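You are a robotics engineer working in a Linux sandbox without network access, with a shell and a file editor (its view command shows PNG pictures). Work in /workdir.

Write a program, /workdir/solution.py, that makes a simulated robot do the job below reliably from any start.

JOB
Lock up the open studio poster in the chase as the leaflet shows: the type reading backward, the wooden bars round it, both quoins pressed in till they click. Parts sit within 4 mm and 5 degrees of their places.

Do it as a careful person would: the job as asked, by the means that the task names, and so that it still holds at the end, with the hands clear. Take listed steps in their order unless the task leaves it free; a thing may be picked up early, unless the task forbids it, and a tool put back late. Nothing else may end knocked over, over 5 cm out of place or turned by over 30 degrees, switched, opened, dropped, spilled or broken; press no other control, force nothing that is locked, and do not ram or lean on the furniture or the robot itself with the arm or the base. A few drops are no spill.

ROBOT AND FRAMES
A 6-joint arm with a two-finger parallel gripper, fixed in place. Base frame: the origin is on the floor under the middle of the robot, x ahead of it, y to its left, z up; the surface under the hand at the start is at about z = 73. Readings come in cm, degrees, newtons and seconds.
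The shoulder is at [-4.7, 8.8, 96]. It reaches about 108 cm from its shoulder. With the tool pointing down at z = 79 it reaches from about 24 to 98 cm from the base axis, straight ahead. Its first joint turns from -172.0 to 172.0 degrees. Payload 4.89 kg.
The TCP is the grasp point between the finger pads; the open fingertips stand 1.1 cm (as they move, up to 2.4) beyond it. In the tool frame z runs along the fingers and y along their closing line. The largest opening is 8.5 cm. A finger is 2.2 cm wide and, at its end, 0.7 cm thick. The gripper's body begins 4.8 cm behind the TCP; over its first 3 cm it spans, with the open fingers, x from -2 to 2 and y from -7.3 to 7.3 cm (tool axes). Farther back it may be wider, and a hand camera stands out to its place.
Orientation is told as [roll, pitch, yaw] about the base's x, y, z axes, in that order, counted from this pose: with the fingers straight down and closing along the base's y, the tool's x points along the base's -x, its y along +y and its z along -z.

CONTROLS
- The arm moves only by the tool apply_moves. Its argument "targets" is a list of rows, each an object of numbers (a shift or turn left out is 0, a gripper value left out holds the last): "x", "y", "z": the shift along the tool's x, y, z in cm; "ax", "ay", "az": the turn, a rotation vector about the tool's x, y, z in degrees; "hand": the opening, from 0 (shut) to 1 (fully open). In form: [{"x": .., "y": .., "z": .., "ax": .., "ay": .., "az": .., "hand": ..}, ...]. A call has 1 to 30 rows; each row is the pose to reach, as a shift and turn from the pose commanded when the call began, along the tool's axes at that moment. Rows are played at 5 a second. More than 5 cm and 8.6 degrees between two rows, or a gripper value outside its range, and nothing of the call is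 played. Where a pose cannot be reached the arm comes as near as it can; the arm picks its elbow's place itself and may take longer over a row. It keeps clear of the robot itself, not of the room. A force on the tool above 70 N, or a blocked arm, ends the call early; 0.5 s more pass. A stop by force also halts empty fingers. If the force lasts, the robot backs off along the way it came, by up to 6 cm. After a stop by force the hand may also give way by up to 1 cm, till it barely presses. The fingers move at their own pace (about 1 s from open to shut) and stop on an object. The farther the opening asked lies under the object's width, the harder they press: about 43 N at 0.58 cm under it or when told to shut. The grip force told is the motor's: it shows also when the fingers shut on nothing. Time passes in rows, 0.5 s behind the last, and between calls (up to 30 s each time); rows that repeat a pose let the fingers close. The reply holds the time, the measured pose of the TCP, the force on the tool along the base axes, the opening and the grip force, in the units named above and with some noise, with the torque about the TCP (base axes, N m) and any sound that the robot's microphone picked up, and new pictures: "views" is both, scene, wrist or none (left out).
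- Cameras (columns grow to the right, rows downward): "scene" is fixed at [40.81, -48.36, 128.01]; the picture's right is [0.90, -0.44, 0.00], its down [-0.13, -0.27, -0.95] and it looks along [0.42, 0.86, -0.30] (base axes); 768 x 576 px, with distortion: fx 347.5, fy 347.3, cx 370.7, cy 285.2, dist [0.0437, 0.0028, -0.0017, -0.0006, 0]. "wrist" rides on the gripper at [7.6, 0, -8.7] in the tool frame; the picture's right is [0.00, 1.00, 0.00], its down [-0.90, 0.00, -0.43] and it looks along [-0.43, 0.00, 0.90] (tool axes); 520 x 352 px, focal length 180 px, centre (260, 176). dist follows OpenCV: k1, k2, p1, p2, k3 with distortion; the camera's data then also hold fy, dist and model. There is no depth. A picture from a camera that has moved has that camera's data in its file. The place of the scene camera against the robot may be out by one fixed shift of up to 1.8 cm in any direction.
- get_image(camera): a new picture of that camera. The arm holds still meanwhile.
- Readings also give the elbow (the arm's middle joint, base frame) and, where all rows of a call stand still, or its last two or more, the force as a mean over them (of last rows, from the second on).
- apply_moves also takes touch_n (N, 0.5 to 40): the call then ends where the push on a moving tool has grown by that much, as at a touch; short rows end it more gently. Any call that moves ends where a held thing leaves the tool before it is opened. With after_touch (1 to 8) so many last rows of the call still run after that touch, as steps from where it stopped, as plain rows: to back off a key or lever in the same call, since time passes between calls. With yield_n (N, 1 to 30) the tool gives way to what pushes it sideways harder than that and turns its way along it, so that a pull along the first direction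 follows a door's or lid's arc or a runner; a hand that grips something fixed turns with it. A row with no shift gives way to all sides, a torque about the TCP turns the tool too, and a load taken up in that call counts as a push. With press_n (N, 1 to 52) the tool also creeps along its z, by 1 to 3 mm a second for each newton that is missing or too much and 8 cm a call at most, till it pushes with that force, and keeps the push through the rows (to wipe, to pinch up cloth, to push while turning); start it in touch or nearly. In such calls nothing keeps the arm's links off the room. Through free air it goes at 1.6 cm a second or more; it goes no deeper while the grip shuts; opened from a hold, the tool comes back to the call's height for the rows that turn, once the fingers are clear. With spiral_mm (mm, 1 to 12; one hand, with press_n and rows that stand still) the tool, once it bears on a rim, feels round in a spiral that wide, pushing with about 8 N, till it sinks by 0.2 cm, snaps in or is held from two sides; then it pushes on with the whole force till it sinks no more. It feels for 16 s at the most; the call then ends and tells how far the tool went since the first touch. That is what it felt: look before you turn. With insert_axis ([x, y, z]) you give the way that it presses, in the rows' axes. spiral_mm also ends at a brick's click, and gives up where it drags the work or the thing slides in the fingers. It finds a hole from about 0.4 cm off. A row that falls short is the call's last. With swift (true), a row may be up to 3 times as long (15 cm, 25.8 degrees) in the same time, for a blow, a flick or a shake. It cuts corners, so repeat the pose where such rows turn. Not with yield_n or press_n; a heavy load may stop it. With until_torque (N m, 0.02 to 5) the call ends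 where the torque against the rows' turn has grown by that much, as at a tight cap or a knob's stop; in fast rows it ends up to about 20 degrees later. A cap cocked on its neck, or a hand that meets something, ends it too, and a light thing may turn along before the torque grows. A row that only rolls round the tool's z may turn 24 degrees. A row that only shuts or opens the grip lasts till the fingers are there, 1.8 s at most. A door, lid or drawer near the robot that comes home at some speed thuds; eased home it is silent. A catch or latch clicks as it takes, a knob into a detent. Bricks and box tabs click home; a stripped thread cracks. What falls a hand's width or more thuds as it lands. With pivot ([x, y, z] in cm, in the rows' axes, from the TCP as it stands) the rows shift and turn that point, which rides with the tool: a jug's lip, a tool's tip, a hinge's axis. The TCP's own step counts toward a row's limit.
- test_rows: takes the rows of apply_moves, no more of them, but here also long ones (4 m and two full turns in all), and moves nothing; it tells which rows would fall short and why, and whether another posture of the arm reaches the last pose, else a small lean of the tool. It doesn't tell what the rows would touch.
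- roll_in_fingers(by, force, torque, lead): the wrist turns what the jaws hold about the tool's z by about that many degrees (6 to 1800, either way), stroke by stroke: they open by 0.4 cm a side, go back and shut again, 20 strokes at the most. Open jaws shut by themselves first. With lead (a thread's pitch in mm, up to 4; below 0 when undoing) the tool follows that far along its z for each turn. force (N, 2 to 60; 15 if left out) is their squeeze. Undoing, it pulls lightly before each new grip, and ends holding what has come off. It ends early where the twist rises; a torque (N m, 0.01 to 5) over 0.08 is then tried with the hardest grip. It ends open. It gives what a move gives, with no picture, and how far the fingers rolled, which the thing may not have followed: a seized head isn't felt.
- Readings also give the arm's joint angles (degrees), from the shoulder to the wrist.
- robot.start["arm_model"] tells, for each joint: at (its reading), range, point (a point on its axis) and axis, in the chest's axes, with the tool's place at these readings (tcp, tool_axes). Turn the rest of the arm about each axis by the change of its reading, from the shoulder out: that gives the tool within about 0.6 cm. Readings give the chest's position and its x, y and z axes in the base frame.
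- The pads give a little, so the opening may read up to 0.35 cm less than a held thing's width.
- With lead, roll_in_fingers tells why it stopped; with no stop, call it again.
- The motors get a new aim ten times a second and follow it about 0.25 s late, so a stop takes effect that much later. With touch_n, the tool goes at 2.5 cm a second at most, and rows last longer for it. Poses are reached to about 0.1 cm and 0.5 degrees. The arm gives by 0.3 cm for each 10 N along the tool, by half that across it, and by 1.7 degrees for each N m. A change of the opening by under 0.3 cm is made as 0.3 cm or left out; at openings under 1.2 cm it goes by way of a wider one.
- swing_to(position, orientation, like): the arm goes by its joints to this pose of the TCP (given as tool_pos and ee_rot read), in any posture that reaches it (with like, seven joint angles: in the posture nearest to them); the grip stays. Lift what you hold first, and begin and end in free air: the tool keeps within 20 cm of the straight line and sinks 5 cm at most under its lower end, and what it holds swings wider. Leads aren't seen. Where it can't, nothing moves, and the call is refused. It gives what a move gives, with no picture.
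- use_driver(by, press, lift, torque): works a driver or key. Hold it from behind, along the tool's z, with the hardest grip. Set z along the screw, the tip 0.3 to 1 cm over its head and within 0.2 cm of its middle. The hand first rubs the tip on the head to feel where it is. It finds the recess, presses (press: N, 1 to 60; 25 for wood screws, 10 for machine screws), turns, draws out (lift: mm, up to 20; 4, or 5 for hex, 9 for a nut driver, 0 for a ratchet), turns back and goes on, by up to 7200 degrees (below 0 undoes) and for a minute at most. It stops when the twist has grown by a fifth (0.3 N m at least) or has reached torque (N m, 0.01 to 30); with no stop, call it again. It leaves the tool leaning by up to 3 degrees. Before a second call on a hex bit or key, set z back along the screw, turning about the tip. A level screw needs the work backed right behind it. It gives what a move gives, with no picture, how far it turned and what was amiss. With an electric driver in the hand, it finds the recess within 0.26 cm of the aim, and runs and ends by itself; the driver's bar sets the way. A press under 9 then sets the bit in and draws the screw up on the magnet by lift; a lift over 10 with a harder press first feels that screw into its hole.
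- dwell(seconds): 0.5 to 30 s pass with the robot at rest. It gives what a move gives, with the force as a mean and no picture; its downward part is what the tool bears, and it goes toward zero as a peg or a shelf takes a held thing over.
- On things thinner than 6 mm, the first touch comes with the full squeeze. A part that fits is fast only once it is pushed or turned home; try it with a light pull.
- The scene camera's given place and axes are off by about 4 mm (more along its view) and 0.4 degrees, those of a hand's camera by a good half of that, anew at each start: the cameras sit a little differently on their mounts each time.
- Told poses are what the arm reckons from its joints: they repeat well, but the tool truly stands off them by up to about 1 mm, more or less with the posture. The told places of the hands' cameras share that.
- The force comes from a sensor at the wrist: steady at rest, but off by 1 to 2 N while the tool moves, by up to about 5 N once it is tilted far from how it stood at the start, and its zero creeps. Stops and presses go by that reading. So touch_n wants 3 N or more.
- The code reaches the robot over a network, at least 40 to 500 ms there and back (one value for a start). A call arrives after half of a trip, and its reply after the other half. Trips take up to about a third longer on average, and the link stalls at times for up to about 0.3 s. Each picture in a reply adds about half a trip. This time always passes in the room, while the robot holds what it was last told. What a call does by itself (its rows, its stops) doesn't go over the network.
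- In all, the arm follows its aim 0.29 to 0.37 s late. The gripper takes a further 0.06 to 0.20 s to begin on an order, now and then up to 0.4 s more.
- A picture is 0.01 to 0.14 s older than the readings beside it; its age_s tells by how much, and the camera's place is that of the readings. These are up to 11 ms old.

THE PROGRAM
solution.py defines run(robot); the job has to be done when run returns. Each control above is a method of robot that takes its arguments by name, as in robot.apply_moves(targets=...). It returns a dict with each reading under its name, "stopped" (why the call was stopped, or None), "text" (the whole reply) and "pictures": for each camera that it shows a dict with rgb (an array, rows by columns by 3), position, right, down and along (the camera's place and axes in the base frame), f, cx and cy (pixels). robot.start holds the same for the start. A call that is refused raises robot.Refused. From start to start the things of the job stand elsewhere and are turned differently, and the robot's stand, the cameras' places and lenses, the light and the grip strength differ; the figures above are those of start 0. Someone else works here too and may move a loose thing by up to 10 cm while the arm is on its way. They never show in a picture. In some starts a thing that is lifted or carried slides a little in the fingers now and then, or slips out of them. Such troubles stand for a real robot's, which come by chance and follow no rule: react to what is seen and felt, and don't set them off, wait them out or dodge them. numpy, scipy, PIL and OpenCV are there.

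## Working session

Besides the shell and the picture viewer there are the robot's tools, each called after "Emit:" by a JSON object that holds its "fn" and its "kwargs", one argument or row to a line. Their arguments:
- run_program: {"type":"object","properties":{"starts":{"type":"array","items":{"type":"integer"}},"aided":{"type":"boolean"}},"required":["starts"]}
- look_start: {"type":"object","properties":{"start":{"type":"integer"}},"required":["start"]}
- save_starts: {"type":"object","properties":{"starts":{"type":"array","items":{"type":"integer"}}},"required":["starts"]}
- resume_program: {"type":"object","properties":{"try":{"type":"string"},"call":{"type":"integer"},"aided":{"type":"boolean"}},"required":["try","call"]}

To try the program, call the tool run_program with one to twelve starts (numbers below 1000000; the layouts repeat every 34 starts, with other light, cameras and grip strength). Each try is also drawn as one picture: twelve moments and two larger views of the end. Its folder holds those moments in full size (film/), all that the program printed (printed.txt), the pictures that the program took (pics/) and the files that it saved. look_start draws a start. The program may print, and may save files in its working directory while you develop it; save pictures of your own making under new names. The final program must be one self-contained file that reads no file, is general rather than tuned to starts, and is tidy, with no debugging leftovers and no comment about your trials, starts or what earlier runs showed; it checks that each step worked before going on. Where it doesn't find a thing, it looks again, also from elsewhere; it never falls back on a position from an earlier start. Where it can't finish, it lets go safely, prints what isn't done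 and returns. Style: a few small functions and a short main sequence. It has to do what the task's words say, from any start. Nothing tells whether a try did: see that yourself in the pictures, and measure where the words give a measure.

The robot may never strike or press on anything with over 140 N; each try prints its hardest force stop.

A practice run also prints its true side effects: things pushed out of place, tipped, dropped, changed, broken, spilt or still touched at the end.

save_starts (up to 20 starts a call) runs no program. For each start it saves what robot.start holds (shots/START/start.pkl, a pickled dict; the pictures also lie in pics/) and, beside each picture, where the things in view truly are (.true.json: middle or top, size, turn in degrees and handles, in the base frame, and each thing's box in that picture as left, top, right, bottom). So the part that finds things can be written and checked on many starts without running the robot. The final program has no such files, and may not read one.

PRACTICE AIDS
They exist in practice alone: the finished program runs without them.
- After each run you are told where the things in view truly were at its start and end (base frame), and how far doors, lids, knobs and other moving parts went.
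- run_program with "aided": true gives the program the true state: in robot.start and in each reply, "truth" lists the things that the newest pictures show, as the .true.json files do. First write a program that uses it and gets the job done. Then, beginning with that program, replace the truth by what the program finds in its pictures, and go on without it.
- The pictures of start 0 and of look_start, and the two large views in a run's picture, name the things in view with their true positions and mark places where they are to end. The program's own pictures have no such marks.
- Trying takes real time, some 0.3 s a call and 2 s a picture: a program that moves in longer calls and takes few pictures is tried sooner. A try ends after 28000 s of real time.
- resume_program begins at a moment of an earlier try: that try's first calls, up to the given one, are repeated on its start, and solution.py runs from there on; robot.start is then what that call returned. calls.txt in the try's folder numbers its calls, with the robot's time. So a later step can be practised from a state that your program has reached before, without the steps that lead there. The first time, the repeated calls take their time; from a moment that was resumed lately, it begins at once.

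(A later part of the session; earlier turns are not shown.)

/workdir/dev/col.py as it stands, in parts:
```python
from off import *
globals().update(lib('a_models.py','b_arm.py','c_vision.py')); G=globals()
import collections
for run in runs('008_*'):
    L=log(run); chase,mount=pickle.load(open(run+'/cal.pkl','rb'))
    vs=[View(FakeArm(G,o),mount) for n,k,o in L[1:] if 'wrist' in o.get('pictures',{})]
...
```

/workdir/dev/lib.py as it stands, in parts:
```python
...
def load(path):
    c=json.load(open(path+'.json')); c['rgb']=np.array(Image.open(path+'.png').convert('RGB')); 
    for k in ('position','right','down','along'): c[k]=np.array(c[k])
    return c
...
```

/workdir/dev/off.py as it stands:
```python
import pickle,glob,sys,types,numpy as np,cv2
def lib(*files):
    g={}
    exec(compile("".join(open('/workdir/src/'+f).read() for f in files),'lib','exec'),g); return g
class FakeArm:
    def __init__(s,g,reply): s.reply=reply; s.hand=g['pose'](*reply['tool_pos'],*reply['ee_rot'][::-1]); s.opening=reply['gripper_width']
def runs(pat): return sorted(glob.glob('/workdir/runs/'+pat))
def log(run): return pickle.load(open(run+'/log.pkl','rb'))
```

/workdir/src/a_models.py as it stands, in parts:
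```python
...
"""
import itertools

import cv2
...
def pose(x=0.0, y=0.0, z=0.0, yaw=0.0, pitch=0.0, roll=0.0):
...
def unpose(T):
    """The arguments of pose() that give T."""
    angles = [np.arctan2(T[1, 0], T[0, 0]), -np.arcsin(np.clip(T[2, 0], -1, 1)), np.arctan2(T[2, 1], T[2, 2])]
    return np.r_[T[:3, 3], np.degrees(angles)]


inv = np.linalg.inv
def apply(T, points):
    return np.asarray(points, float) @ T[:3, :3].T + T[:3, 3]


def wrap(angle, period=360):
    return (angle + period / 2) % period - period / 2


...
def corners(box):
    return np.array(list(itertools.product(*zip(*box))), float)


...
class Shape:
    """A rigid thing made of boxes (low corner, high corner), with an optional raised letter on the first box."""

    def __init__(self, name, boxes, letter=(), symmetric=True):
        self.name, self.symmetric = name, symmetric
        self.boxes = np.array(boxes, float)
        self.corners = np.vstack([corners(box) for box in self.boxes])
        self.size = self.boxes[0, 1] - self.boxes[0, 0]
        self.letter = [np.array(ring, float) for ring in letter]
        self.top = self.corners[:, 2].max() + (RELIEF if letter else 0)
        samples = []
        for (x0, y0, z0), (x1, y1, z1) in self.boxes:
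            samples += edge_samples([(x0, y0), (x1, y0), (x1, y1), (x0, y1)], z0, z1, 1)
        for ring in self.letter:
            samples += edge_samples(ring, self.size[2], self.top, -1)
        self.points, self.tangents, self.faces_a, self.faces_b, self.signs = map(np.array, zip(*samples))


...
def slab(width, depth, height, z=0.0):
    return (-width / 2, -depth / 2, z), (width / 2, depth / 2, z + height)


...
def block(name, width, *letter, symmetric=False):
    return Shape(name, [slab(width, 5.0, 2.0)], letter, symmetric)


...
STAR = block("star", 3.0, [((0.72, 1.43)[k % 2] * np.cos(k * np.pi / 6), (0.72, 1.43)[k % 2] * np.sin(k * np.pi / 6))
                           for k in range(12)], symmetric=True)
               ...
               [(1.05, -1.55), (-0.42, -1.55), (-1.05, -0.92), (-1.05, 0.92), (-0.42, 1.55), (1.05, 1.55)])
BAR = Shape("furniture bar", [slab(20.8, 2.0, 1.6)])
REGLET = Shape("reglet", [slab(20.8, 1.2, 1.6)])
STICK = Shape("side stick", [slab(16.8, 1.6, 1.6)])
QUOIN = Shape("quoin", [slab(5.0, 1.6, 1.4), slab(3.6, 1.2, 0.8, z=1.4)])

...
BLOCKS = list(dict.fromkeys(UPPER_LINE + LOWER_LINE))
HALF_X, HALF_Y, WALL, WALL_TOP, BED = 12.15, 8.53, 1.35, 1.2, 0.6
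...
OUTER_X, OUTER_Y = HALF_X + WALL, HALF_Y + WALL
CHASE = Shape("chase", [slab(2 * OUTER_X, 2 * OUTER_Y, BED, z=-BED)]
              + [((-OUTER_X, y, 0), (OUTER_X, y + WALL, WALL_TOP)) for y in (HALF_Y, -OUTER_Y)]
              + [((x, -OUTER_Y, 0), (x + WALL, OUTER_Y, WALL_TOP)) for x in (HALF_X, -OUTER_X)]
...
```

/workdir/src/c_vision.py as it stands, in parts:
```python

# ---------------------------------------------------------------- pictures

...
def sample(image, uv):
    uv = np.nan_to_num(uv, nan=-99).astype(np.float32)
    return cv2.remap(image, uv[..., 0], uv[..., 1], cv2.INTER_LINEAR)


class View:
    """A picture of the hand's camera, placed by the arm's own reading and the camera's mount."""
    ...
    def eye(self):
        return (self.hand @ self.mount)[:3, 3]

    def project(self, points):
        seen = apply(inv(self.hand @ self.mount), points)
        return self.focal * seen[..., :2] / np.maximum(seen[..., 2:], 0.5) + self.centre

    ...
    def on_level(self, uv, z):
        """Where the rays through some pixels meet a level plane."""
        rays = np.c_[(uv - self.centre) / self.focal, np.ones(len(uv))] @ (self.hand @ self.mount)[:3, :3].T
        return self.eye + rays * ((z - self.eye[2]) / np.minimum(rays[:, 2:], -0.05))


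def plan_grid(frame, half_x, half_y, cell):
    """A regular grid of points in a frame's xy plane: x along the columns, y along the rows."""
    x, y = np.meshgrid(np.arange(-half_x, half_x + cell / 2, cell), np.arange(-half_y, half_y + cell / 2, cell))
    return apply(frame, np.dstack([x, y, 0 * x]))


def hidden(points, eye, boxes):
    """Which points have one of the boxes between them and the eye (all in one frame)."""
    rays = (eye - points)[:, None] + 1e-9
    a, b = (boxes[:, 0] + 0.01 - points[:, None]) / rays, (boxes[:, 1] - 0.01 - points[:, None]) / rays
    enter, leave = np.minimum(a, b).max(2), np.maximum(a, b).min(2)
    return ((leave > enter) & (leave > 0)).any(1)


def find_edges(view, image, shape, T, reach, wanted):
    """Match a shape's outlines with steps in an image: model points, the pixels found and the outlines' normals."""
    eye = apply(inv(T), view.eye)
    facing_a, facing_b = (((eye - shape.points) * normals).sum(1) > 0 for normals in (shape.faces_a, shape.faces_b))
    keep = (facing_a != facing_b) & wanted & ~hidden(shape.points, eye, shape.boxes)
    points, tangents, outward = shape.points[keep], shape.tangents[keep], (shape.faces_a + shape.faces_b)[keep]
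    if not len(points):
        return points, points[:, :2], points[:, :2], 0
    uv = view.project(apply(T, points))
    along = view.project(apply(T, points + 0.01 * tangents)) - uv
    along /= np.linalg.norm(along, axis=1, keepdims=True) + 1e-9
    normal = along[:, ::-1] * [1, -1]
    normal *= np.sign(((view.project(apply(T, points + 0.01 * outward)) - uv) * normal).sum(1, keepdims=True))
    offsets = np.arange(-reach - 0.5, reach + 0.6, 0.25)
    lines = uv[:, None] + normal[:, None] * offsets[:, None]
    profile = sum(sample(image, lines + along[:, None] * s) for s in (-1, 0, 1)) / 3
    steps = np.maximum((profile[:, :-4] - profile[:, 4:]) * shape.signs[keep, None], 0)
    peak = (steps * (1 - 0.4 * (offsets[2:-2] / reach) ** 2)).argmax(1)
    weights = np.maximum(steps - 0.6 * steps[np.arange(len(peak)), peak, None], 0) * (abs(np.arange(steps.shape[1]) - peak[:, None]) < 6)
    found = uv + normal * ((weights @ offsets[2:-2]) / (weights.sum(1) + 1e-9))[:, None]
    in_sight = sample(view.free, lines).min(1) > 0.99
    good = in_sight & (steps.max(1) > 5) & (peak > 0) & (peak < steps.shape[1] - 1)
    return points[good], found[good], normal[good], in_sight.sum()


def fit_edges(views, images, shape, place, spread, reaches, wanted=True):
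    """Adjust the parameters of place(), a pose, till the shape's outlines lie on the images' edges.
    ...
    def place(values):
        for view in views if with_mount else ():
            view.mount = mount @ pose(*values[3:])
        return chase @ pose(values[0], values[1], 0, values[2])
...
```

View /tmp/m.png

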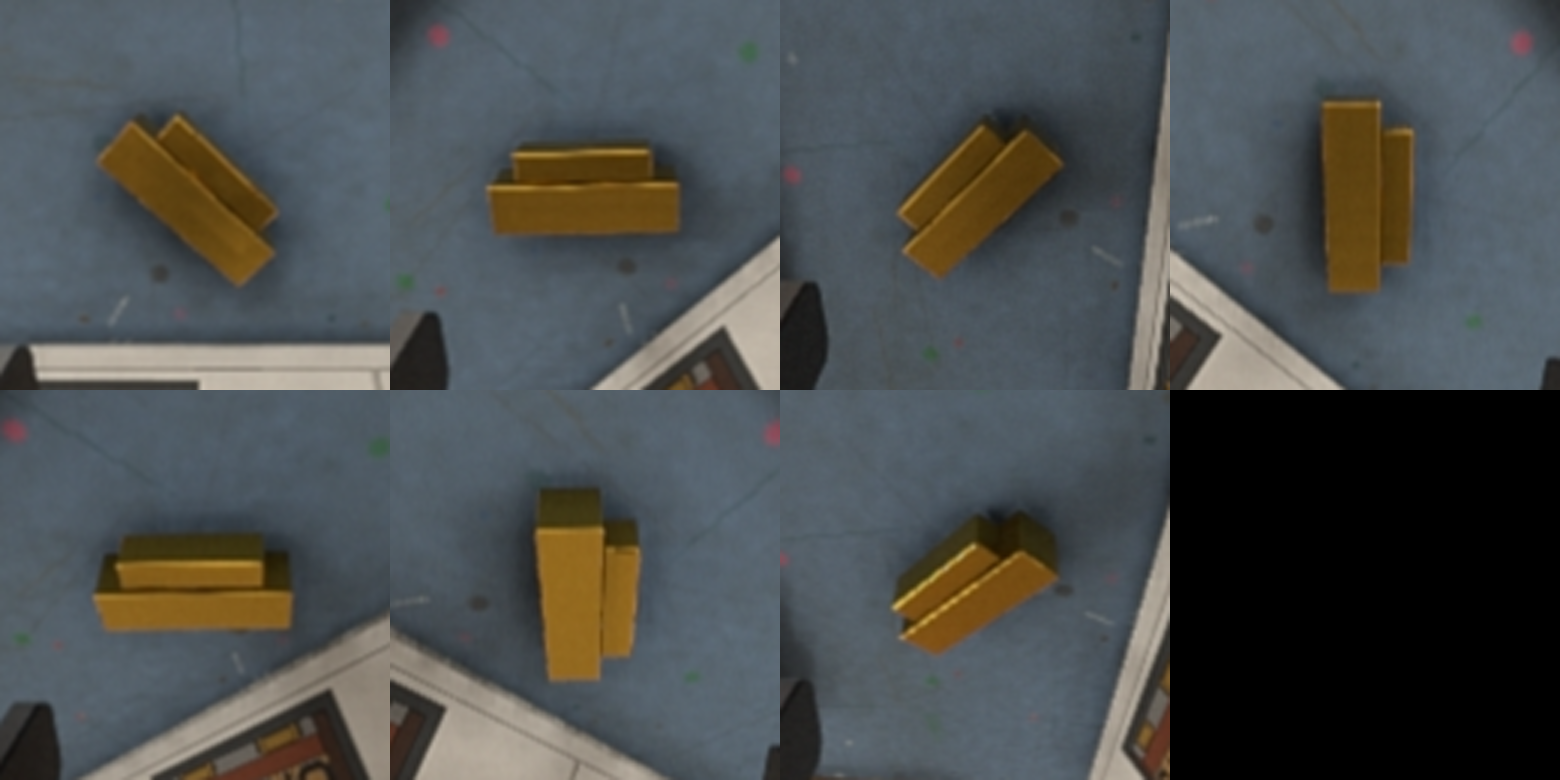

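```bash
cd /workdir; python - <<'E'
import re
s=open('src/a_models.py').read()
s=s.replace('''    def __init__(self, name, boxes, letter=(), symmetric=True):
        self.name, self.symmetric = name, symmetric
''','''    def __init__(self, name, colour, boxes, letter=(), symmetric=True):
        self.name, self.colour, self.symmetric = name, colour, symmetric
''')
s=s.replace('Shape(name, [slab(width','Shape(name, "wood", [slab(width').replace('Shape("furniture bar", ','Shape("furniture bar", "red", ').replace('Shape("reglet", ','Shape("reglet", "wood", ').replace('Shape("side stick", ','Shape("side stick", "brown", ').replace('Shape("quoin", ','Shape("quoin", "brass", ').replace('Shape("chase", ','Shape("chase", "grey", ')
s=s.replace("import itertools\n","import functools\nimport itertools\n")
open('src/a_models.py','w').write(s)
E
cat > src/d_parts.py <<'E'


# ---------------------------------------------------------------- finding the parts

HUES = {"table": (-0.18, -0.14), "grey": (0.02, 0.01), "wood": (0.22, 0.44), "red": (0.51, 0.30), "brown": (0.28, 0.22),
        "brass": (0.32, 1.0)}
CELL = 0.25


class Part:
    """A shape at a pose."""

    def __init__(self, shape, T):
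        self.shape, self.T = shape, T

    @property
    def middle(self):
        return apply(self.T, [0, 0, self.shape.size[2] / 2])

    @property
    def outline(self):
        return cv2.convexHull(apply(self.T, self.shape.corners)[:, :2].astype(np.float32))

    def covers(self, point, margin=0.0):
        return cv2.pointPolygonTest(self.outline, (float(point[0]), float(point[1])), True) > -margin


def hues(rgb):
    return -np.diff(np.log(rgb + 6), axis=-1)


def colour_maps(view, white):
    """For each colour, how surely each pixel shows it."""
    hue = hues(cv2.GaussianBlur(view.rgb, (0, 0), 0.6)) - white
    distances = ((hue[..., None, :] - np.array(list(HUES.values()), np.float32)) ** 2).sum(-1)
    weights = np.exp((distances.min(-1, keepdims=True) - distances) / 0.01)
    return dict(zip(HUES, (weights * view.free[..., None] / weights.sum(-1, keepdims=True)).astype(np.float32).transpose(2, 0, 1)))


def resting(shape, roll=0.0, pitch=0.0):
    """The pose of a shape that lies on one of its faces, centred on the origin."""
    points = apply(pose(roll=roll, pitch=pitch), shape.corners)
    return pose(*-(points.min(0) + points.max(0))[:2] / 2, -points[:, 2].min(), 0, pitch, roll)


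@functools.cache
def templates(shape, roll):
    """Top views of a resting shape at many turns: its poses, and where its own colour and its letter show."""
    half = int(np.hypot(*shape.size[:2]) / 2 / CELL) + 4
    turns = np.arange(0, 180 if shape.symmetric and not roll else 360, 5 if half < 25 else 2)
    poses, pictures = [pose(yaw=turn) @ resting(shape, roll) for turn in turns], []
    for T in poses:
        def pixels(points):
            return ((apply(T, points)[:, :2] / CELL + half + 0.5) * 4 - 0.5).round().astype(np.int32)
        body, letter = np.zeros((2, 8 * half + 4, 8 * half + 4), np.float32)
        for box in shape.boxes:
            cv2.fillConvexPoly(body, cv2.convexHull(pixels(corners(box))), 1)
        if shape.letter:
            cv2.fillPoly(letter, [pixels(np.c_[ring, 0 * ring[:, 0]]) for ring in shape.letter], 1)
        rim = cv2.dilate(body, cv2.getStructuringElement(cv2.MORPH_ELLIPSE, (25, 25))) - body
        pictures.append(cv2.resize(np.dstack([body - letter, letter, rim]), None, fx=0.25, fy=0.25, interpolation=cv2.INTER_AREA))
    return poses, np.array(pictures)


def spot_shape(plan, shape, roll):
    """Where a plan of colour maps looks like a resting shape: (evidence, share, row, column, pose) for each place."""
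    poses, pictures = templates(shape, roll)
    half, own, seen = pictures.shape[1] // 2, plan[shape.colour], sum(plan.values())
    layers = np.pad(np.dstack([2 * own - seen, 2 * plan["grey"] - seen, -0.3 * own]), [(half, half), (half, half), (0, 0)])
    likely = cv2.blur(own, (17, 17) if shape.letter else (5, 5)) > (0.15 if shape.letter else 0.7)
    likely &= cv2.blur(plan["table"], (41, 41)) > 0.15
    rows, columns = np.nonzero(likely) if half < 25 else 2 * np.array(np.nonzero(likely[::2, ::2]))
    if not len(rows):
        return []
    windows = np.lib.stride_tricks.sliding_window_view(layers, pictures.shape[1:])[:, :, 0]
    scores = np.vstack([windows[rows[i:i + 200], columns[i:i + 200]].reshape(-1, pictures[0].size) @ pictures.reshape(len(poses), -1).T
                        for i in range(0, len(rows), 200)])
    best, area, found = scores.max(1), pictures[0, ..., :2].sum(), []
    while best.max() > 0.3 * area:
        i = best.argmax()
        found.append((best[i], best[i] / area, rows[i], columns[i], poses[scores[i].argmax()]))
        best[np.hypot(rows - rows[i], columns - columns[i]) < 6] = 0
    return found


def contrast(view, white):
    return cv2.GaussianBlur(view.rgb[..., 0] - view.rgb[..., 2] * float(np.exp(white.sum())), (0, 0), 0.5)


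def fit_lying(view, white, part):
    """Sharpen the place and turn of a part that lies on a level. Returns the share of its outline that was found."""
    start = part.T
    part.T, share = fit_edges([view], [contrast(view, white)], part.shape,
                              lambda v: pose(*start[:2, 3] + v[:2], 0, v[2]) @ pose(*-start[:2, 3]) @ start,
                              np.array([1, 1, 6]), (5, 3, 2))
    return share


def spot_parts(view, white, level, shapes):
    """The parts that a picture shows lying on a level."""
    reach = 1.2 * (view.eye[2] - level)
    grid = plan_grid(pose(*apply(view.hand, [0, 0, 0])[:2], level + 1.6), reach, reach, CELL)
    uv = view.project(grid)
    plan = {name: sample(np.ascontiguousarray(image), uv) for name, image in colour_maps(view, white).items()}
    guesses = []
    for shape in shapes:
        for roll in (0, 90) if shape is QUOIN else (0,):
            for evidence, share, row, column, T in spot_shape(plan, shape, roll):
                x, y, _ = view.on_level(uv[row, column][None], level + (2.2 if shape.letter else 1.0))[0]
                part = Part(shape, pose(x, y, level) @ T); part.share = share
                guesses.append((evidence, part))
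    parts = []
    for _, part in sorted(guesses, key=lambda guess: -guess[0]):
        if not any(other.covers(part.middle, 0.6) or part.covers(other.middle, 0.6) for other in parts):
            part.T0 = part.T
            part.fit = fit_lying(view, white, part)
            parts.append(part)
    return parts
E
cat > dev/det.py <<'E'
from off import *
import time
globals().update(lib('a_models.py','b_arm.py','c_vision.py','d_parts.py')); G=globals()
NAMES={'long furniture bar':BAR,'thin reglet':REGLET,'side stick':STICK,'star type block':STAR}
for s in BLOCKS[1:]: NAMES[s.name.lower()+' type block']=s
from PIL import Image
for run in runs(sys.argv[1]):
    L=log(run); chase,mount=pickle.load(open(run+'/cal.pkl','rb'))
    R=[o for n,k,o in L[1:] if 'wrist' in o.get('pictures',{})]
    vs=[View(FakeArm(G,o),mount) for o in R]
    white=np.median(hues(sample(vs[1].rgb,vs[1].project(plan_grid(chase,8,5,1)))).reshape(-1,2),0)
    ims=[]; errs=[]; got=set()
    for v,o in list(zip(vs,R))[-6:]:
        t0=time.time(); parts=spot_parts(v,white,chase[2,3]-BED,BLOCKS+[BAR,REGLET,STICK,QUOIN]); dt=time.time()-t0
        im=cv2.resize(v.rgb.astype(np.uint8),None,fx=1.5,fy=1.5)
        for p in parts:
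            tr=L[-1][2]['truth']+o['truth']; t=min(tr,key=lambda t:np.hypot(*(np.array(t['centre'][:2])-p.middle[:2])))
            d=np.array(t['centre'][:2])-p.middle[:2]; ok=np.hypot(*d)<1 and NAMES.get(t['name']) is p.shape
            da=wrap(t['yaw']-unpose(p.T)[3],180 if p.shape.symmetric else 360)
            if ok and abs(da)<10: errs.append([*d,da,p.share,p.fit]); got.add((t['name'],round(t['centre'][0]/3)))
            else: print('   ',p.shape.name,np.round(unpose(inv(chase)@p.T)[[0,1,3,5]]),'share %.2f fit %.2f'%(p.share,p.fit),'| near',t['name'] if np.hypot(*d)<2 else '',np.round(np.hypot(*d),1),round(da))
            for b in p.shape.boxes: cv2.polylines(im,[((v.outline(p.T,b)+.5)*1.5).astype(np.int32)],True,(0,255,0) if ok else (255,0,255))
            cv2.putText(im,'%s %.1f %.1f'%(p.shape.name[-3:],p.share,p.fit),tuple((v.project(p.middle)*1.5+[-30,30]).astype(int)),0,.4,(255,255,0))
        ims.append(im)
    e=np.array(errs); print(run[-8:],'t %.1f'%dt,'white',white.round(2),len(got),'n',len(e),'mean',e.mean(0).round(2),'std',e.std(0).round(2),'max',abs(e[:,:3]).max(0).round(2),'min',e[:,3:].min(0).round(2))
    Image.fromarray(np.vstack([np.hstack(ims[i:i+2]) for i in (0,2,4)])).save('/tmp/m.png')
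E
cd dev; python det.py '008_*'
```

```text
    letter U [-58. -22. 177.   0.] share 0.31 fit 0.18 | near  14.2 -71
    star [-26.  10.  87.   0.] share 0.36 fit 0.25 | near letter o type block 1.4 -69
    star [-32.  26.  88.   0.] share 0.32 fit 0.29 | near letter o type block 1.2 -79
    quoin [ 8. 20. -8. 90.] share 0.43 fit 0.68 | near  10.7 9
    quoin [  8.  19. -10.  90.] share 0.55 fit 0.75 | near  10.5 11
    side stick [ 43. -11.  88.   0.] share 0.51 fit 0.74 | near  20.4 10
    quoin [ 32. -14.  88.  90.] share 0.53 fit 0.60 | near  18.5 11
    quoin [ 34. -14. -90.  90.] share 0.74 fit 0.48 | near  18.4 9
8_start1 t 0.2 white [0.05 0.05] 5 n 17 mean [-0.03 -0.09 -0.24  0.52  0.96] std [0.2  0.16 0.46 0.16 0.1 ] max [0.68 0.61 0.94] min [0.3 0.6]
    letter U [-58. -22. 178.   0.] share 0.31 fit 0.18 | near  15.8 -142
    side stick [ 39.   7. 101.   0.] share 0.67 fit 0.93 | near  6.5 -12
    side stick [ 39.   7. 101.   0.] share 0.46 fit 0.85 | near  6.5 -13
    quoin [47. -2. 67.  0.] share 0.54 fit 0.34 | near  9.0 -82
    quoin [ 18. -16. -65.  90.] share 0.72 fit 0.56 | near  14.7 -14
    star [-30.   2.  62.   0.] share 0.33 fit 0.27 | near letter d type block 1.3 65
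_start11 t 0.2 white [0.04 0.03] 8 n 12 mean [-0.01 -0.05 -0.14  0.51  0.95] std [0.06 0.05 0.55 0.17 0.07] max [0.1  0.16 1.26] min [0.32 0.82]
    letter U [-58. -23. 178.   0.] share 0.30 fit 0.13 | near  12.4 -102
    letter I [-11.  17. 139.   0.] share 0.32 fit 0.50 | near letter n type block 1.7 1
    quoin [49. -0.  8. 90.] share 0.72 fit 0.69 | near  10.7 -78
    side stick [ 40. -14. 143.   0.] share 0.59 fit 1.00 | near  13.4 -52
    quoin [49.  0. 10. 90.] share 0.54 fit 0.58 | near  10.7 -80
    side stick [ 40. -13. 145.   0.] share 0.42 fit 0.84 | near  13.5 -54
    quoin [  22.  -16. -178.   90.] share 0.60 fit 0.73 | near  12.0 89
_start16 t 0.3 white [0.06 0.06] 8 n 15 mean [-0.03 -0.01 -0.03  0.53  0.96] std [0.05 0.05 0.35 0.15 0.07] max [0.12 0.12 0.86] min [0.3  0.74]
    side stick [  49.    1. -127.    0.] share 0.67 fit 0.89 | near  10.4 48
    side stick [  50.    2. -127.    0.] share 0.52 fit 0.99 | near  11.2 48
    quoin [  10.  -17. -107.   90.] share 0.59 fit 0.59 | near  15.1 -8
    quoin [  20.  -14. -172.   90.] share 0.53 fit 0.76 | near  16.7 88
_start18 t 0.2 white [0.04 0.02] 10 n 14 mean [-0.01  0.06 -0.01  0.51  0.94] std [0.04 0.04 0.26 0.17 0.09] max [0.09 0.15 0.73] min [0.31 0.74]
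    letter U [-58. -22. 177.   0.] share 0.31 fit 0.18 | near  22.5 107
    side stick [45.  1. 90.  0.] share 0.44 fit 0.68 | near  7.2 14
    side stick [45.  1. 89.  0.] share 0.63 fit 0.72 | near  7.3 15
    quoin [  45.  -17. -161.   90.] share 0.63 fit 0.60 | near  15.9 -40
    star [-30.  -6. 102.   0.] share 0.33 fit 0.27 | near letter u type block 1.6 -80
    quoin [  9. -15. 115.   0.] share 0.58 fit 0.47 | near  6.8 57
8_start3 t 0.2 white [0.07 0.08] 6 n 13 mean [-0.02 -0.01 -0.17  0.54  0.96] std [0.06 0.06 0.43 0.12 0.07] max [0.16 0.11 0.85] min [0.37 0.76]
    star [-28.  12.  71.   0.] share 0.31 fit 0.31 | near letter t type block 1.4 1
    side stick [ 45.  -2. 147.   0.] share 0.74 fit 0.83 | near  19.3 -51
    quoin [  24.  -17. -143.   90.] share 0.77 fit 0.59 | near  17.5 64
    quoin [ 10. -15. -51.  90.] share 0.48 fit 0.60 | near  13.6 41
8_start5 t 0.3 white [-0.06 -0.05] 11 n 17 mean [-0.05 -0.   -0.34  0.51  0.91] std [0.08 0.06 0.35 0.17 0.07] max [0.24 0.13 0.89] min [0.3  0.74]
    letter U [-58. -22. 179.   0.] share 0.32 fit 0.19 | near  14.5 -83
    letter T [ -50.    2. -124.    0.] share 0.33 fit 0.33 | near letter o type block 1.7 0
    side stick [ 30. -12.  68.   0.] share 0.55 fit 1.00 | near  14.7 17
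    side stick [ 30. -12.  67.   0.] share 0.82 fit 0.83 | near  14.7 18
    quoin [ 18. -16.  22.  90.] share 0.67 fit 0.72 | near  14.4 63
    star [-26. -15.  96.   0.] share 0.32 fit 0.18 | near letter o type block 1.2 69
    quoin [  6. -19. 161.  90.] share 0.48 fit 0.68 | near  10.9 -55
8_start9 t 0.2 white [0.04 0.06] 10 n 17 mean [ 0.03  0.02 -0.07  0.51  0.94] std [0.06 0.03 0.4  0.16 0.08] max [0.14 0.09 0.66] min [0.31 0.79]
```

```bash
cd /workdir/dev; cat > cm.py <<'E'
from off import *
globals().update(lib('a_models.py','b_arm.py','c_vision.py','d_parts.py')); G=globals()
from PIL import Image
run=runs('008_start1')[0]
L=log(run); chase,mount=pickle.load(open(run+'/cal.pkl','rb'))
R=[o for n,k,o in L[1:] if 'wrist' in o.get('pictures',{})]
vs=[View(FakeArm(G,o),mount) for o in R]
white=np.median(hues(sample(vs[1].rgb,vs[1].project(plan_grid(chase,8,5,1)))).reshape(-1,2),0)
C=np.array([(80,120,255),(128,128,128),(255,220,120),(255,0,0),(110,60,20),(0,200,0)])
ims=[]
for v in (vs[-6],vs[-4]):
    m=colour_maps(v,white); im=np.dstack(list(m.values()))@C
    ims.append(np.hstack([v.rgb[:230],im[:230]]))
Image.fromarray(cv2.resize(np.vstack(ims).astype(np.uint8),None,fx=1.5,fy=1.5)).save('/tmp/m.png')
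E
python cm.py
```

```text
(no output)
```

View /tmp/m.png

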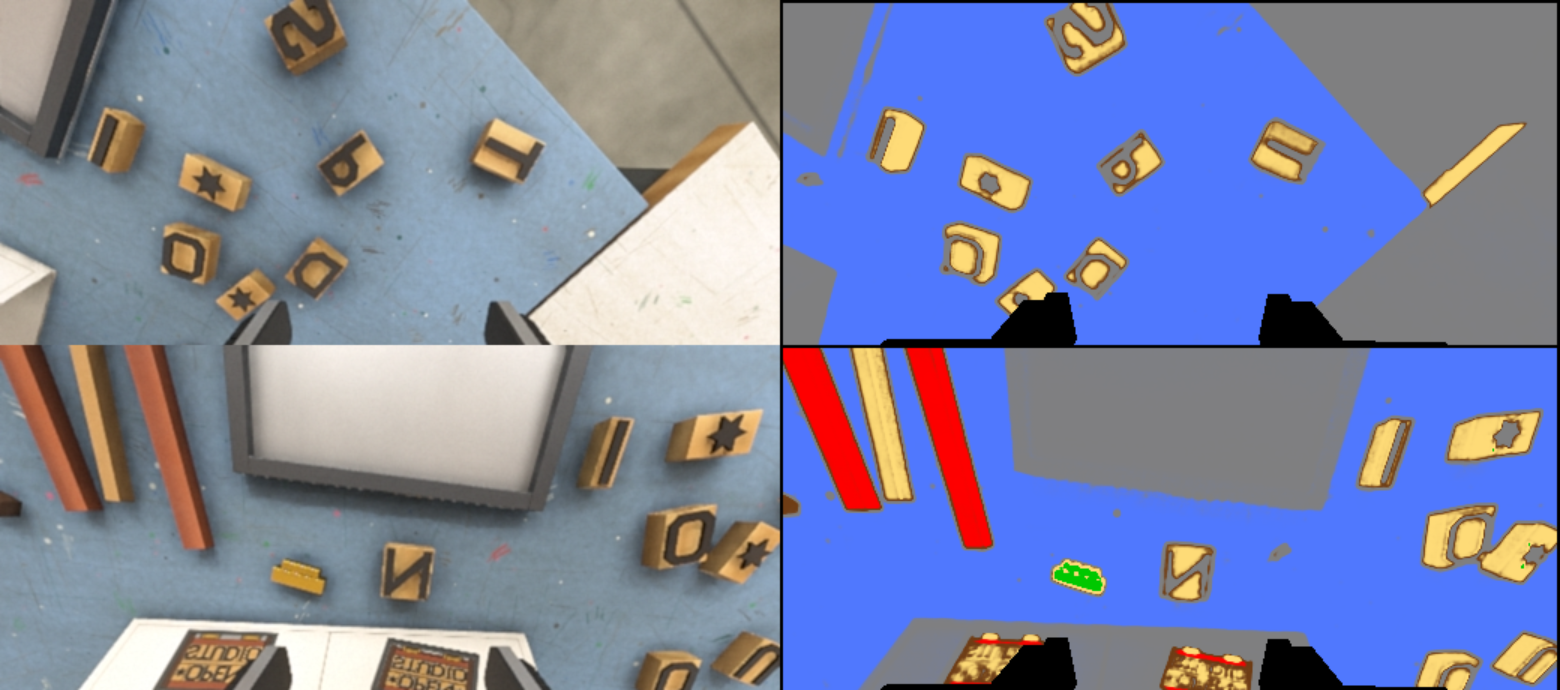

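```bash
cd /workdir; python - <<'E'
s=open('src/d_parts.py').read()
s=s.replace('''    return dict(zip(HUES, (weights * view.free[..., None] / weights.sum(-1, keepdims=True)).astype(np.float32).transpose(2, 0, 1)))
''','''    maps = dict(zip(HUES, (weights * view.free[..., None] / weights.sum(-1, keepdims=True)).astype(np.float32).transpose(2, 0, 1)))
    warm = contrast(view, white)
    inked = maps["wood"] * np.clip(2 - 3 * warm / np.maximum(cv2.dilate(warm, np.ones((7, 7))), 1), 0, 1)
    return dict(maps, wood=maps["wood"] - inked, ink=maps["grey"] + maps["brown"] + inked, seen=view.free)
''')
s=s.replace('sum(plan.values())','plan["seen"]').replace('2 * plan["grey"] - seen','2 * plan["ink"] - seen')
s=s.replace("(0.15 if shape.letter else 0.7)","(0.1 if shape.letter else 0.7)").replace("0.3 * area","0.25 * area")
open('src/d_parts.py','w').write(s)
E
cd dev; python det.py '008_*' | grep -v -e "stick" -e "quoin"
```

```text
    letter U [-58. -22. 177.   0.] share 0.41 fit 0.18 | near  14.2 -71
    letter D [ -33.   25. -171.    0.] share 0.39 fit 0.68 | near letter o type block 0.2 -180
    letter T [-40.  22. 166.   0.] share 0.33 fit 0.46 | near letter u type block 1.1 179
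    letter U [ -31.   26. -177.    0.] share 0.30 fit 0.25 | near  2.6 -174
    letter P [-34.  -6.  76.   0.] share 0.41 fit 0.38 | near letter p type block 1.1 -93
    letter T [-37.   3.  91.   0.] share 0.28 fit 0.26 | near letter d type block 1.3 86
8_start1 t 0.3 white [0.05 0.05] 14 n 28 mean [-0.01 -0.08 -0.42  0.51  0.89] std [0.16 0.13 0.45 0.12 0.12] max [0.68 0.61 1.18] min [0.29 0.6 ]
    letter U [-58. -22. 178.   0.] share 0.41 fit 0.18 | near  15.8 -142
    letter U [-24.  17. -73.   0.] share 0.26 fit 0.17 | near  4.1 -90
    furniture bar [33.  5. 90.  0.] share 0.27 fit 0.65 | near long furniture bar 1.7 -1
    letter U [  42.  -23. -159.    0.] share 0.34 fit 0.12 | near  13.4 -36
    letter T [-21.   6. -29.   0.] share 0.35 fit 0.48 | near letter p type block 0.9 0
    letter P [ 15. -24.   0.   0.] share 0.29 fit 0.11 | near  20.4 95
_start11 t 0.3 white [0.04 0.03] 15 n 24 mean [ 0.   -0.05 -0.18  0.5   0.88] std [0.06 0.06 0.49 0.13 0.09] max [0.13 0.18 1.26] min [0.27 0.67]
    letter U [-58. -23. 178.   0.] share 0.40 fit 0.13 | near  12.4 -102
    letter P [-42.  19.  14.   0.] share 0.35 fit 0.37 | near letter s type block 1.8 -175
    letter U [-12.  13.  50.   0.] share 0.26 fit 0.20 | near  4.4 90
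    letter T [-11.  17. -40.   0.] share 0.33 fit 0.41 | near letter n type block 1.7 -180
    furniture bar [  13.   16. -165.    0.] share 0.29 fit 0.73 | near long furniture bar 1.8 0
    letter U [  41.  -24. -158.    0.] share 0.34 fit 0.10 | near  21.6 -111
    letter T [-34.  -2.   1.   0.] share 0.31 fit 0.21 | near letter o type block 1.4 22
_start16 t 0.4 white [0.06 0.06] 16 n 23 mean [-0.04 -0.02  0.13  0.53  0.91] std [0.04 0.05 0.48 0.13 0.1 ] max [0.12 0.15 1.68] min [0.26 0.72]
    letter U [-58. -23. 178.   0.] share 0.38 fit 0.16 | near  17.4 -83
    letter T [-45.  25.  34.   0.] share 0.27 fit 0.00 | near  3.4 -95
    letter T [-19.   5.   6.   0.] share 0.30 fit 0.39 | near letter p type block 1.1 1
    letter U [  42.  -24. -158.    0.] share 0.30 fit 0.11 | near  25.1 79
    letter U [ -4.  14. -90.   0.] share 0.32 fit 0.28 | near  3.2 17
    letter P [-28.   7.  59.   0.] share 0.37 fit 0.28 | near letter s type block 1.6 -118
    letter T [-20.   4.  30.   0.] share 0.31 fit 0.20 | near letter p type block 1.0 -23
_start18 t 0.3 white [0.04 0.02] 15 n 24 mean [-0.05  0.09 -0.47  0.51  0.89] std [0.15 0.11 1.9  0.13 0.13] max [0.75 0.54 9.45] min [0.29 0.47]
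    letter O [ -35.  -16. -137.    0.] share 0.47 fit 0.61 | near letter d type block 0.0 1
    letter U [-58. -22. 177.   0.] share 0.40 fit 0.18 | near  22.5 107
    letter U [-30.   7. -95.   0.] share 0.28 fit 0.29 | near letter i type block 1.2 3
    letter U [  42.  -24. -159.    0.] share 0.32 fit 0.13 | near  14.8 -42
    letter D [-19. -16. 178.   0.] share 0.50 fit 0.61 | near letter o type block 0.0 1
    letter U [ -3.  13. -88.   0.] share 0.31 fit 0.26 | near  3.0 178
    star [-33. -15.  58.   0.] share 0.29 fit 0.22 | near letter d type block 1.5 -14
8_start3 t 0.3 white [0.07 0.08] 14 n 26 mean [-0.02 -0.02 -0.16  0.51  0.88] std [0.06 0.05 0.54 0.12 0.12] max [0.16 0.11 1.44] min [0.27 0.62]
    letter U [-58. -22. 178.   0.] share 0.38 fit 0.20 | near  11.7 -52
    letter E [ -39.   13. -164.    0.] share 0.28 fit 0.70 | near letter p type block 0.3 -2
    letter E [-18.  12. 168.   0.] share 0.25 fit 0.21 | near letter i type block 0.9 -5
    letter U [ 12.  10. -88.   0.] share 0.31 fit 0.15 | near  7.9 85
    letter U [  42.  -23. -172.    0.] share 0.29 fit 0.08 | near  33.5 -87
    letter D [-19.  -9. 167.   0.] share 0.50 fit 0.60 | near letter o type block 0.1 0
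    letter U [10. 11. 89.  0.] share 0.36 fit 0.24 | near  7.9 -91
    letter U [ -5.  11. -91.   0.] share 0.33 fit 0.24 | near  7.9 89
    letter U [ 7. 11. 89.  0.] share 0.32 fit 0.21 | near  4.9 -91
    letter P [-32.  -1.  89.   0.] share 0.36 fit 0.36 | near letter s type block 1.2 85
    letter U [ -2.  11. -92.   0.] share 0.27 fit 0.21 | near  5.4 90
8_start5 t 0.4 white [-0.06 -0.05] 15 n 26 mean [-0.03 -0.02 -0.3   0.53  0.89] std [0.08 0.06 0.38 0.12 0.07] max [0.24 0.14 0.89] min [0.37 0.74]
    letter U [-58. -22. 179.   0.] share 0.41 fit 0.19 | near  14.5 -83
    furniture bar [19. -1. 85.  0.] share 0.26 fit 0.67 | near long furniture bar 1.7 -1
    letter U [  42.  -23. -167.    0.] share 0.31 fit 0.11 | near  22.6 52
    letter U [ -6.  11. -80.   0.] share 0.33 fit 0.33 | near  9.0 -89
    letter U [ -4.  12. -79.   0.] share 0.26 fit 0.21 | near  6.5 -89
    letter P [ 15. -25.  -0.   0.] share 0.26 fit 0.15 | near  21.2 -74
8_start9 t 0.3 white [0.04 0.06] 16 n 29 mean [ 0.04  0.01 -0.06  0.5   0.89] std [0.06 0.04 0.52 0.14 0.1 ] max [0.17 0.09 1.55] min [0.26 0.63]
```

```bash
cd /workdir; python - <<'E'
s=open('src/d_parts.py').read()
s=s.replace('''        pictures.append(cv2.resize(np.dstack([body - letter, letter, rim]), None''','''        faces = [face / face.sum() for face in ((body - letter, letter) if shape.letter else (body, 1e-9 * body))]
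        faces = [face * 8 for face in faces] if shape.letter else [faces[0] * 16, letter]
        pictures.append(cv2.resize(np.dstack(faces + [rim * 16 / body.sum()]), None''')
s=s.replace('''    best, area, found = scores.max(1), pictures[0, ..., :2].sum(), []
    while best.max() > 0.25 * area:
        i = best.argmax()
        found.append((best[i], best[i] / area, rows[i], columns[i], poses[scores[i].argmax()]))''','''    best, found = scores.max(1), []
    while best.max() > 0.25:
        i = best.argmax()
        found.append((best[i], rows[i], columns[i], poses[scores[i].argmax()]))''')
a=s.index("    guesses = []")
s=s[:a]+'''    guesses, parts = [], []
    for shape in shapes:
        for roll in (0, 90) if shape is QUOIN else (0,):
            for score, row, column, T in spot_shape(plan, shape, roll):
                x, y, _ = view.on_level(uv[row, column][None], level + (2.2 if shape.letter else 1.0))[0]
                if np.hypot(x - view.eye[0], y - view.eye[1]) < reach:
                    guesses.append((score, Part(shape, pose(x, y, level) @ T)))
    fitted = []
    for score, part in sorted(guesses, key=lambda guess: -guess[0]):
        if sum(other.overlaps(part) for _, other in fitted) < 4:
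            part.share = score; part.fit = fit_lying(view, white, part)
            fitted.append((part.fit + score / 2, part))
    for score, part in sorted(fitted, key=lambda guess: -guess[0]):
        if score > 0.8 and not any(other.overlaps(part) for other in parts):
            parts.append(part)
    return parts
'''
s=s.replace('''

def hues(''','''
    def overlaps(self, other):
        return self.covers(other.middle, 0.6) or other.covers(self.middle, 0.6)


def hues(''')
open('src/d_parts.py','w').write(s)
E
cd dev; python det.py '008_*' | grep -v -e "stick"
```

```text
    quoin [ 8. 20. -8. 90.] share 0.44 fit 0.68 | near  10.7 9
    quoin [  8.  19. -10.  90.] share 0.56 fit 0.75 | near  10.5 11
    quoin [ 32. -14.  88.  90.] share 0.54 fit 0.60 | near  18.5 11
    quoin [ 33. -14.  92.   0.] share 0.64 fit 0.89 | near  18.3 7
8_start1 t 0.4 white [0.05 0.05] 14 n 25 mean [-0.01 -0.06 -0.52  0.53  0.9 ] std [0.09 0.09 0.35 0.13 0.12] max [0.23 0.19 1.18] min [0.29 0.65]
    quoin [ 18. -16. -65.  90.] share 0.72 fit 0.56 | near  14.7 -14
_start11 t 0.4 white [0.04 0.03] 16 n 24 mean [-0.   -0.04 -0.16  0.52  0.89] std [0.06 0.06 0.48 0.14 0.1 ] max [0.12 0.16 1.26] min [0.27 0.67]
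    quoin [49. -0.  8. 90.] share 0.73 fit 0.69 | near  10.7 -78
    quoin [49.  0. 10. 90.] share 0.55 fit 0.57 | near  10.7 -80
    quoin [  22.  -16. -178.   90.] share 0.61 fit 0.73 | near  12.0 89
_start16 t 0.5 white [0.06 0.06] 16 n 23 mean [-0.04 -0.02  0.12  0.55  0.91] std [0.04 0.05 0.48 0.12 0.1 ] max [0.12 0.15 1.68] min [0.31 0.72]
    quoin [  20.  -14. -172.   90.] share 0.54 fit 0.76 | near  16.7 88
    quoin [  10.  -17. -107.   90.] share 0.58 fit 0.59 | near  15.1 -8
_start18 t 0.4 white [0.04 0.02] 15 n 25 mean [-0.05  0.07 -0.11  0.52  0.9 ] std [0.15 0.1  0.32 0.13 0.09] max [0.75 0.54 0.71] min [0.29 0.73]
    letter T [-33.  18. -48.   0.] share 0.27 fit 0.79 | near letter o type block 0.8 88
    quoin [  45.  -17. -161.   90.] share 0.62 fit 0.60 | near  15.9 -40
8_start3 t 0.4 white [0.07 0.08] 16 n 26 mean [-0.02 -0.01 -0.13  0.52  0.88] std [0.05 0.05 0.54 0.11 0.12] max [0.16 0.11 1.44] min [0.27 0.62]
    quoin [  24.  -17. -143.   90.] share 0.76 fit 0.59 | near  17.5 64
    quoin [ 10. -15. -51.  90.] share 0.47 fit 0.60 | near  13.6 41
8_start5 t 0.5 white [-0.06 -0.05] 16 n 29 mean [-0.02 -0.02 -0.32  0.53  0.88] std [0.08 0.06 0.4  0.14 0.08] max [0.24 0.14 1.27] min [0.26 0.74]
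    furniture bar [19. -1. 85.  0.] share 0.26 fit 0.67 | near long furniture bar 1.7 -1
    quoin [ 18. -16.  22.  90.] share 0.66 fit 0.72 | near  14.4 63
    quoin [  6. -19. 161.  90.] share 0.47 fit 0.68 | near  10.9 -55
8_start9 t 0.5 white [0.04 0.06] 16 n 29 mean [ 0.04  0.01 -0.06  0.52  0.89] std [0.06 0.04 0.52 0.13 0.1 ] max [0.17 0.09 1.55] min [0.35 0.63]
```

```bash
cd /workdir; python - <<'E'
s=open('src/c_vision.py').read()
s=s.replace('''def hidden(points, eye, boxes):
    """Which points have one of the boxes between them and the eye (all in one frame)."""''','''def hidden(points, eye, boxes, backed):
    """Which points have one of the boxes between them and the eye or, where `backed`, behind them."""''')
s=s.replace("((leave > enter) & (leave > 0)).any(1)","((leave > enter) & ((leave > 0) | backed[:, None])).any(1)")
s=s.replace("~hidden(shape.points, eye, shape.boxes)","~hidden(shape.points, eye, shape.boxes, shape.signs > 0)")
open('src/c_vision.py','w').write(s)
s=open('src/a_models.py').read()
s=s.replace('''[slab(2 * OUTER_X, 2 * OUTER_Y, BED, z=-BED)]
              + [((-OUTER_X''','''[((-OUTER_X''')
open('src/a_models.py','w').write(s)
E
cd dev; python det.py '008_*' | grep  -e "quoin"; cat > plan.py <<'E'
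from off import *
globals().update(lib('a_models.py','b_arm.py','c_vision.py','d_parts.py')); G=globals()
from PIL import Image
ims=[]
for run in runs('008_*'):
    L=log(run); chase,mount=pickle.load(open(run+'/cal.pkl','rb'))
    R=[o for n,k,o in L[1:] if 'wrist' in o.get('pictures',{})]
    vs=[View(FakeArm(G,o),mount) for o in R]
    grid=plan_grid(chase@pose(y=12,z=-BED),65,42,0.25); best=np.full(grid.shape[:2],1e9); im=np.zeros(grid.shape,np.uint8)
    for v in [vs[0]]+vs[-6:]:
        uv=v.project(grid); d=np.linalg.norm(grid-v.eye,axis=2)/(v.eye[2]-73); d[sample(v.free,uv)<.99]=1e10
        m=d<best; im[m]=sample(v.rgb,uv)[m]; best[m]=d[m]
    im=im[::-1].copy()
    for y in (23,-22): cv2.line(im,(0,int((54-y)*4)),(520,int((54-y)*4)),(255,0,0))
    for x in (-21,21): cv2.line(im,(int((65+x)*4),0),(int((65+x)*4),340),(255,0,0))
    ims.append(im)
ims+= [0*ims[0]]*2
Image.fromarray(np.vstack([np.hstack(ims[i:i+3]) for i in (0,3,6)])).save('/tmp/m.png')
import json
for n in range(20):
    s=pickle.load(open(f'/workdir/shots/{n}/start.pkl','rb')); 
    tr=json.load(open(glob.glob(f'/workdir/shots/{n}/pics/*scene.true.json')[0]))
    tr=tr if isinstance(tr,list) else tr.get('things')
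    out=[]
    for t in tr:
        c=np.array(t.get('centre',t.get('middle'))[:2])-[6,0]; r=np.hypot(*c)
        if r>91: out.append('%s %.0f/%.0f'%(t['name'].replace('letter ','')[:6],r,wrap(t['yaw']-np.degrees(np.arctan2(c[1],c[0])),180)))
    print(n,len(tr),out)
E
python plan.py
```

```text
    quoin [ 8. 20. -8. 90.] share 0.44 fit 0.80 | near  10.7 9
    quoin [  8.  19. -10.  90.] share 0.56 fit 1.00 | near  10.5 11
    quoin [ 32. -14.  89.  90.] share 0.54 fit 0.82 | near  18.5 10
    quoin [ 33. -14.  91.   0.] share 0.64 fit 0.91 | near  18.3 8
    quoin [46. -2. 64. 90.] share 0.36 fit 0.68 | near  9.1 -79
    quoin [ 17. -16. 110.   0.] share 0.69 fit 0.67 | near  14.9 -9
    quoin [49. -0.  7. 90.] share 0.73 fit 0.80 | near  10.7 -77
    quoin [49.  0. 10. 90.] share 0.55 fit 0.80 | near  10.7 -80
    quoin [  22.  -16. -178.   90.] share 0.61 fit 0.95 | near  12.0 89
    quoin [  20.  -14. -172.   90.] share 0.54 fit 0.98 | near  16.7 88
    quoin [  10.  -17. -107.   90.] share 0.58 fit 0.73 | near  15.2 -8
    quoin [  45.  -17. -161.   90.] share 0.62 fit 0.70 | near  15.9 -40
    quoin [  9. -15. 116.   0.] share 0.58 fit 0.60 | near  6.8 56
    quoin [  24.  -17. -144.   90.] share 0.76 fit 0.74 | near  17.6 65
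    quoin [ 10. -15. -51.  90.] share 0.47 fit 0.78 | near  13.6 41
    quoin [  6. -19. 161.  90.] share 0.47 fit 0.89 | near  10.9 -55
    quoin [  18.  -18. -157.    0.] share 0.67 fit 0.74 | near  14.9 62
0 16 []
1 16 ['u type 101/45', 'o type 100/74']
2 16 ['star t 91/70']
3 16 ['o type 92/-74']
4 16 ['e type 93/51', 'n type 92/41', 'd type 99/60']
5 16 []
6 16 ['s type 93/36', 'o type 93/-7']
7 16 []
8 16 ['star t 95/47', 'n type 98/77', 'o type 96/-31']
9 16 ['star t 94/-55', 'p type 101/81']
10 16 ['p type 91/-32', 's type 96/34']
11 16 ['n type 93/-83', 's type 104/39', 't type 94/77']
12 16 ['thin r 92/17']
13 16 ['d type 93/-7']
14 16 []
15 16 ['p type 93/-37', 'u type 100/-86']
16 16 ['p type 96/-70']
17 16 ['o type 97/72']
18 16 []
19 16 ['d type 92/26']
```

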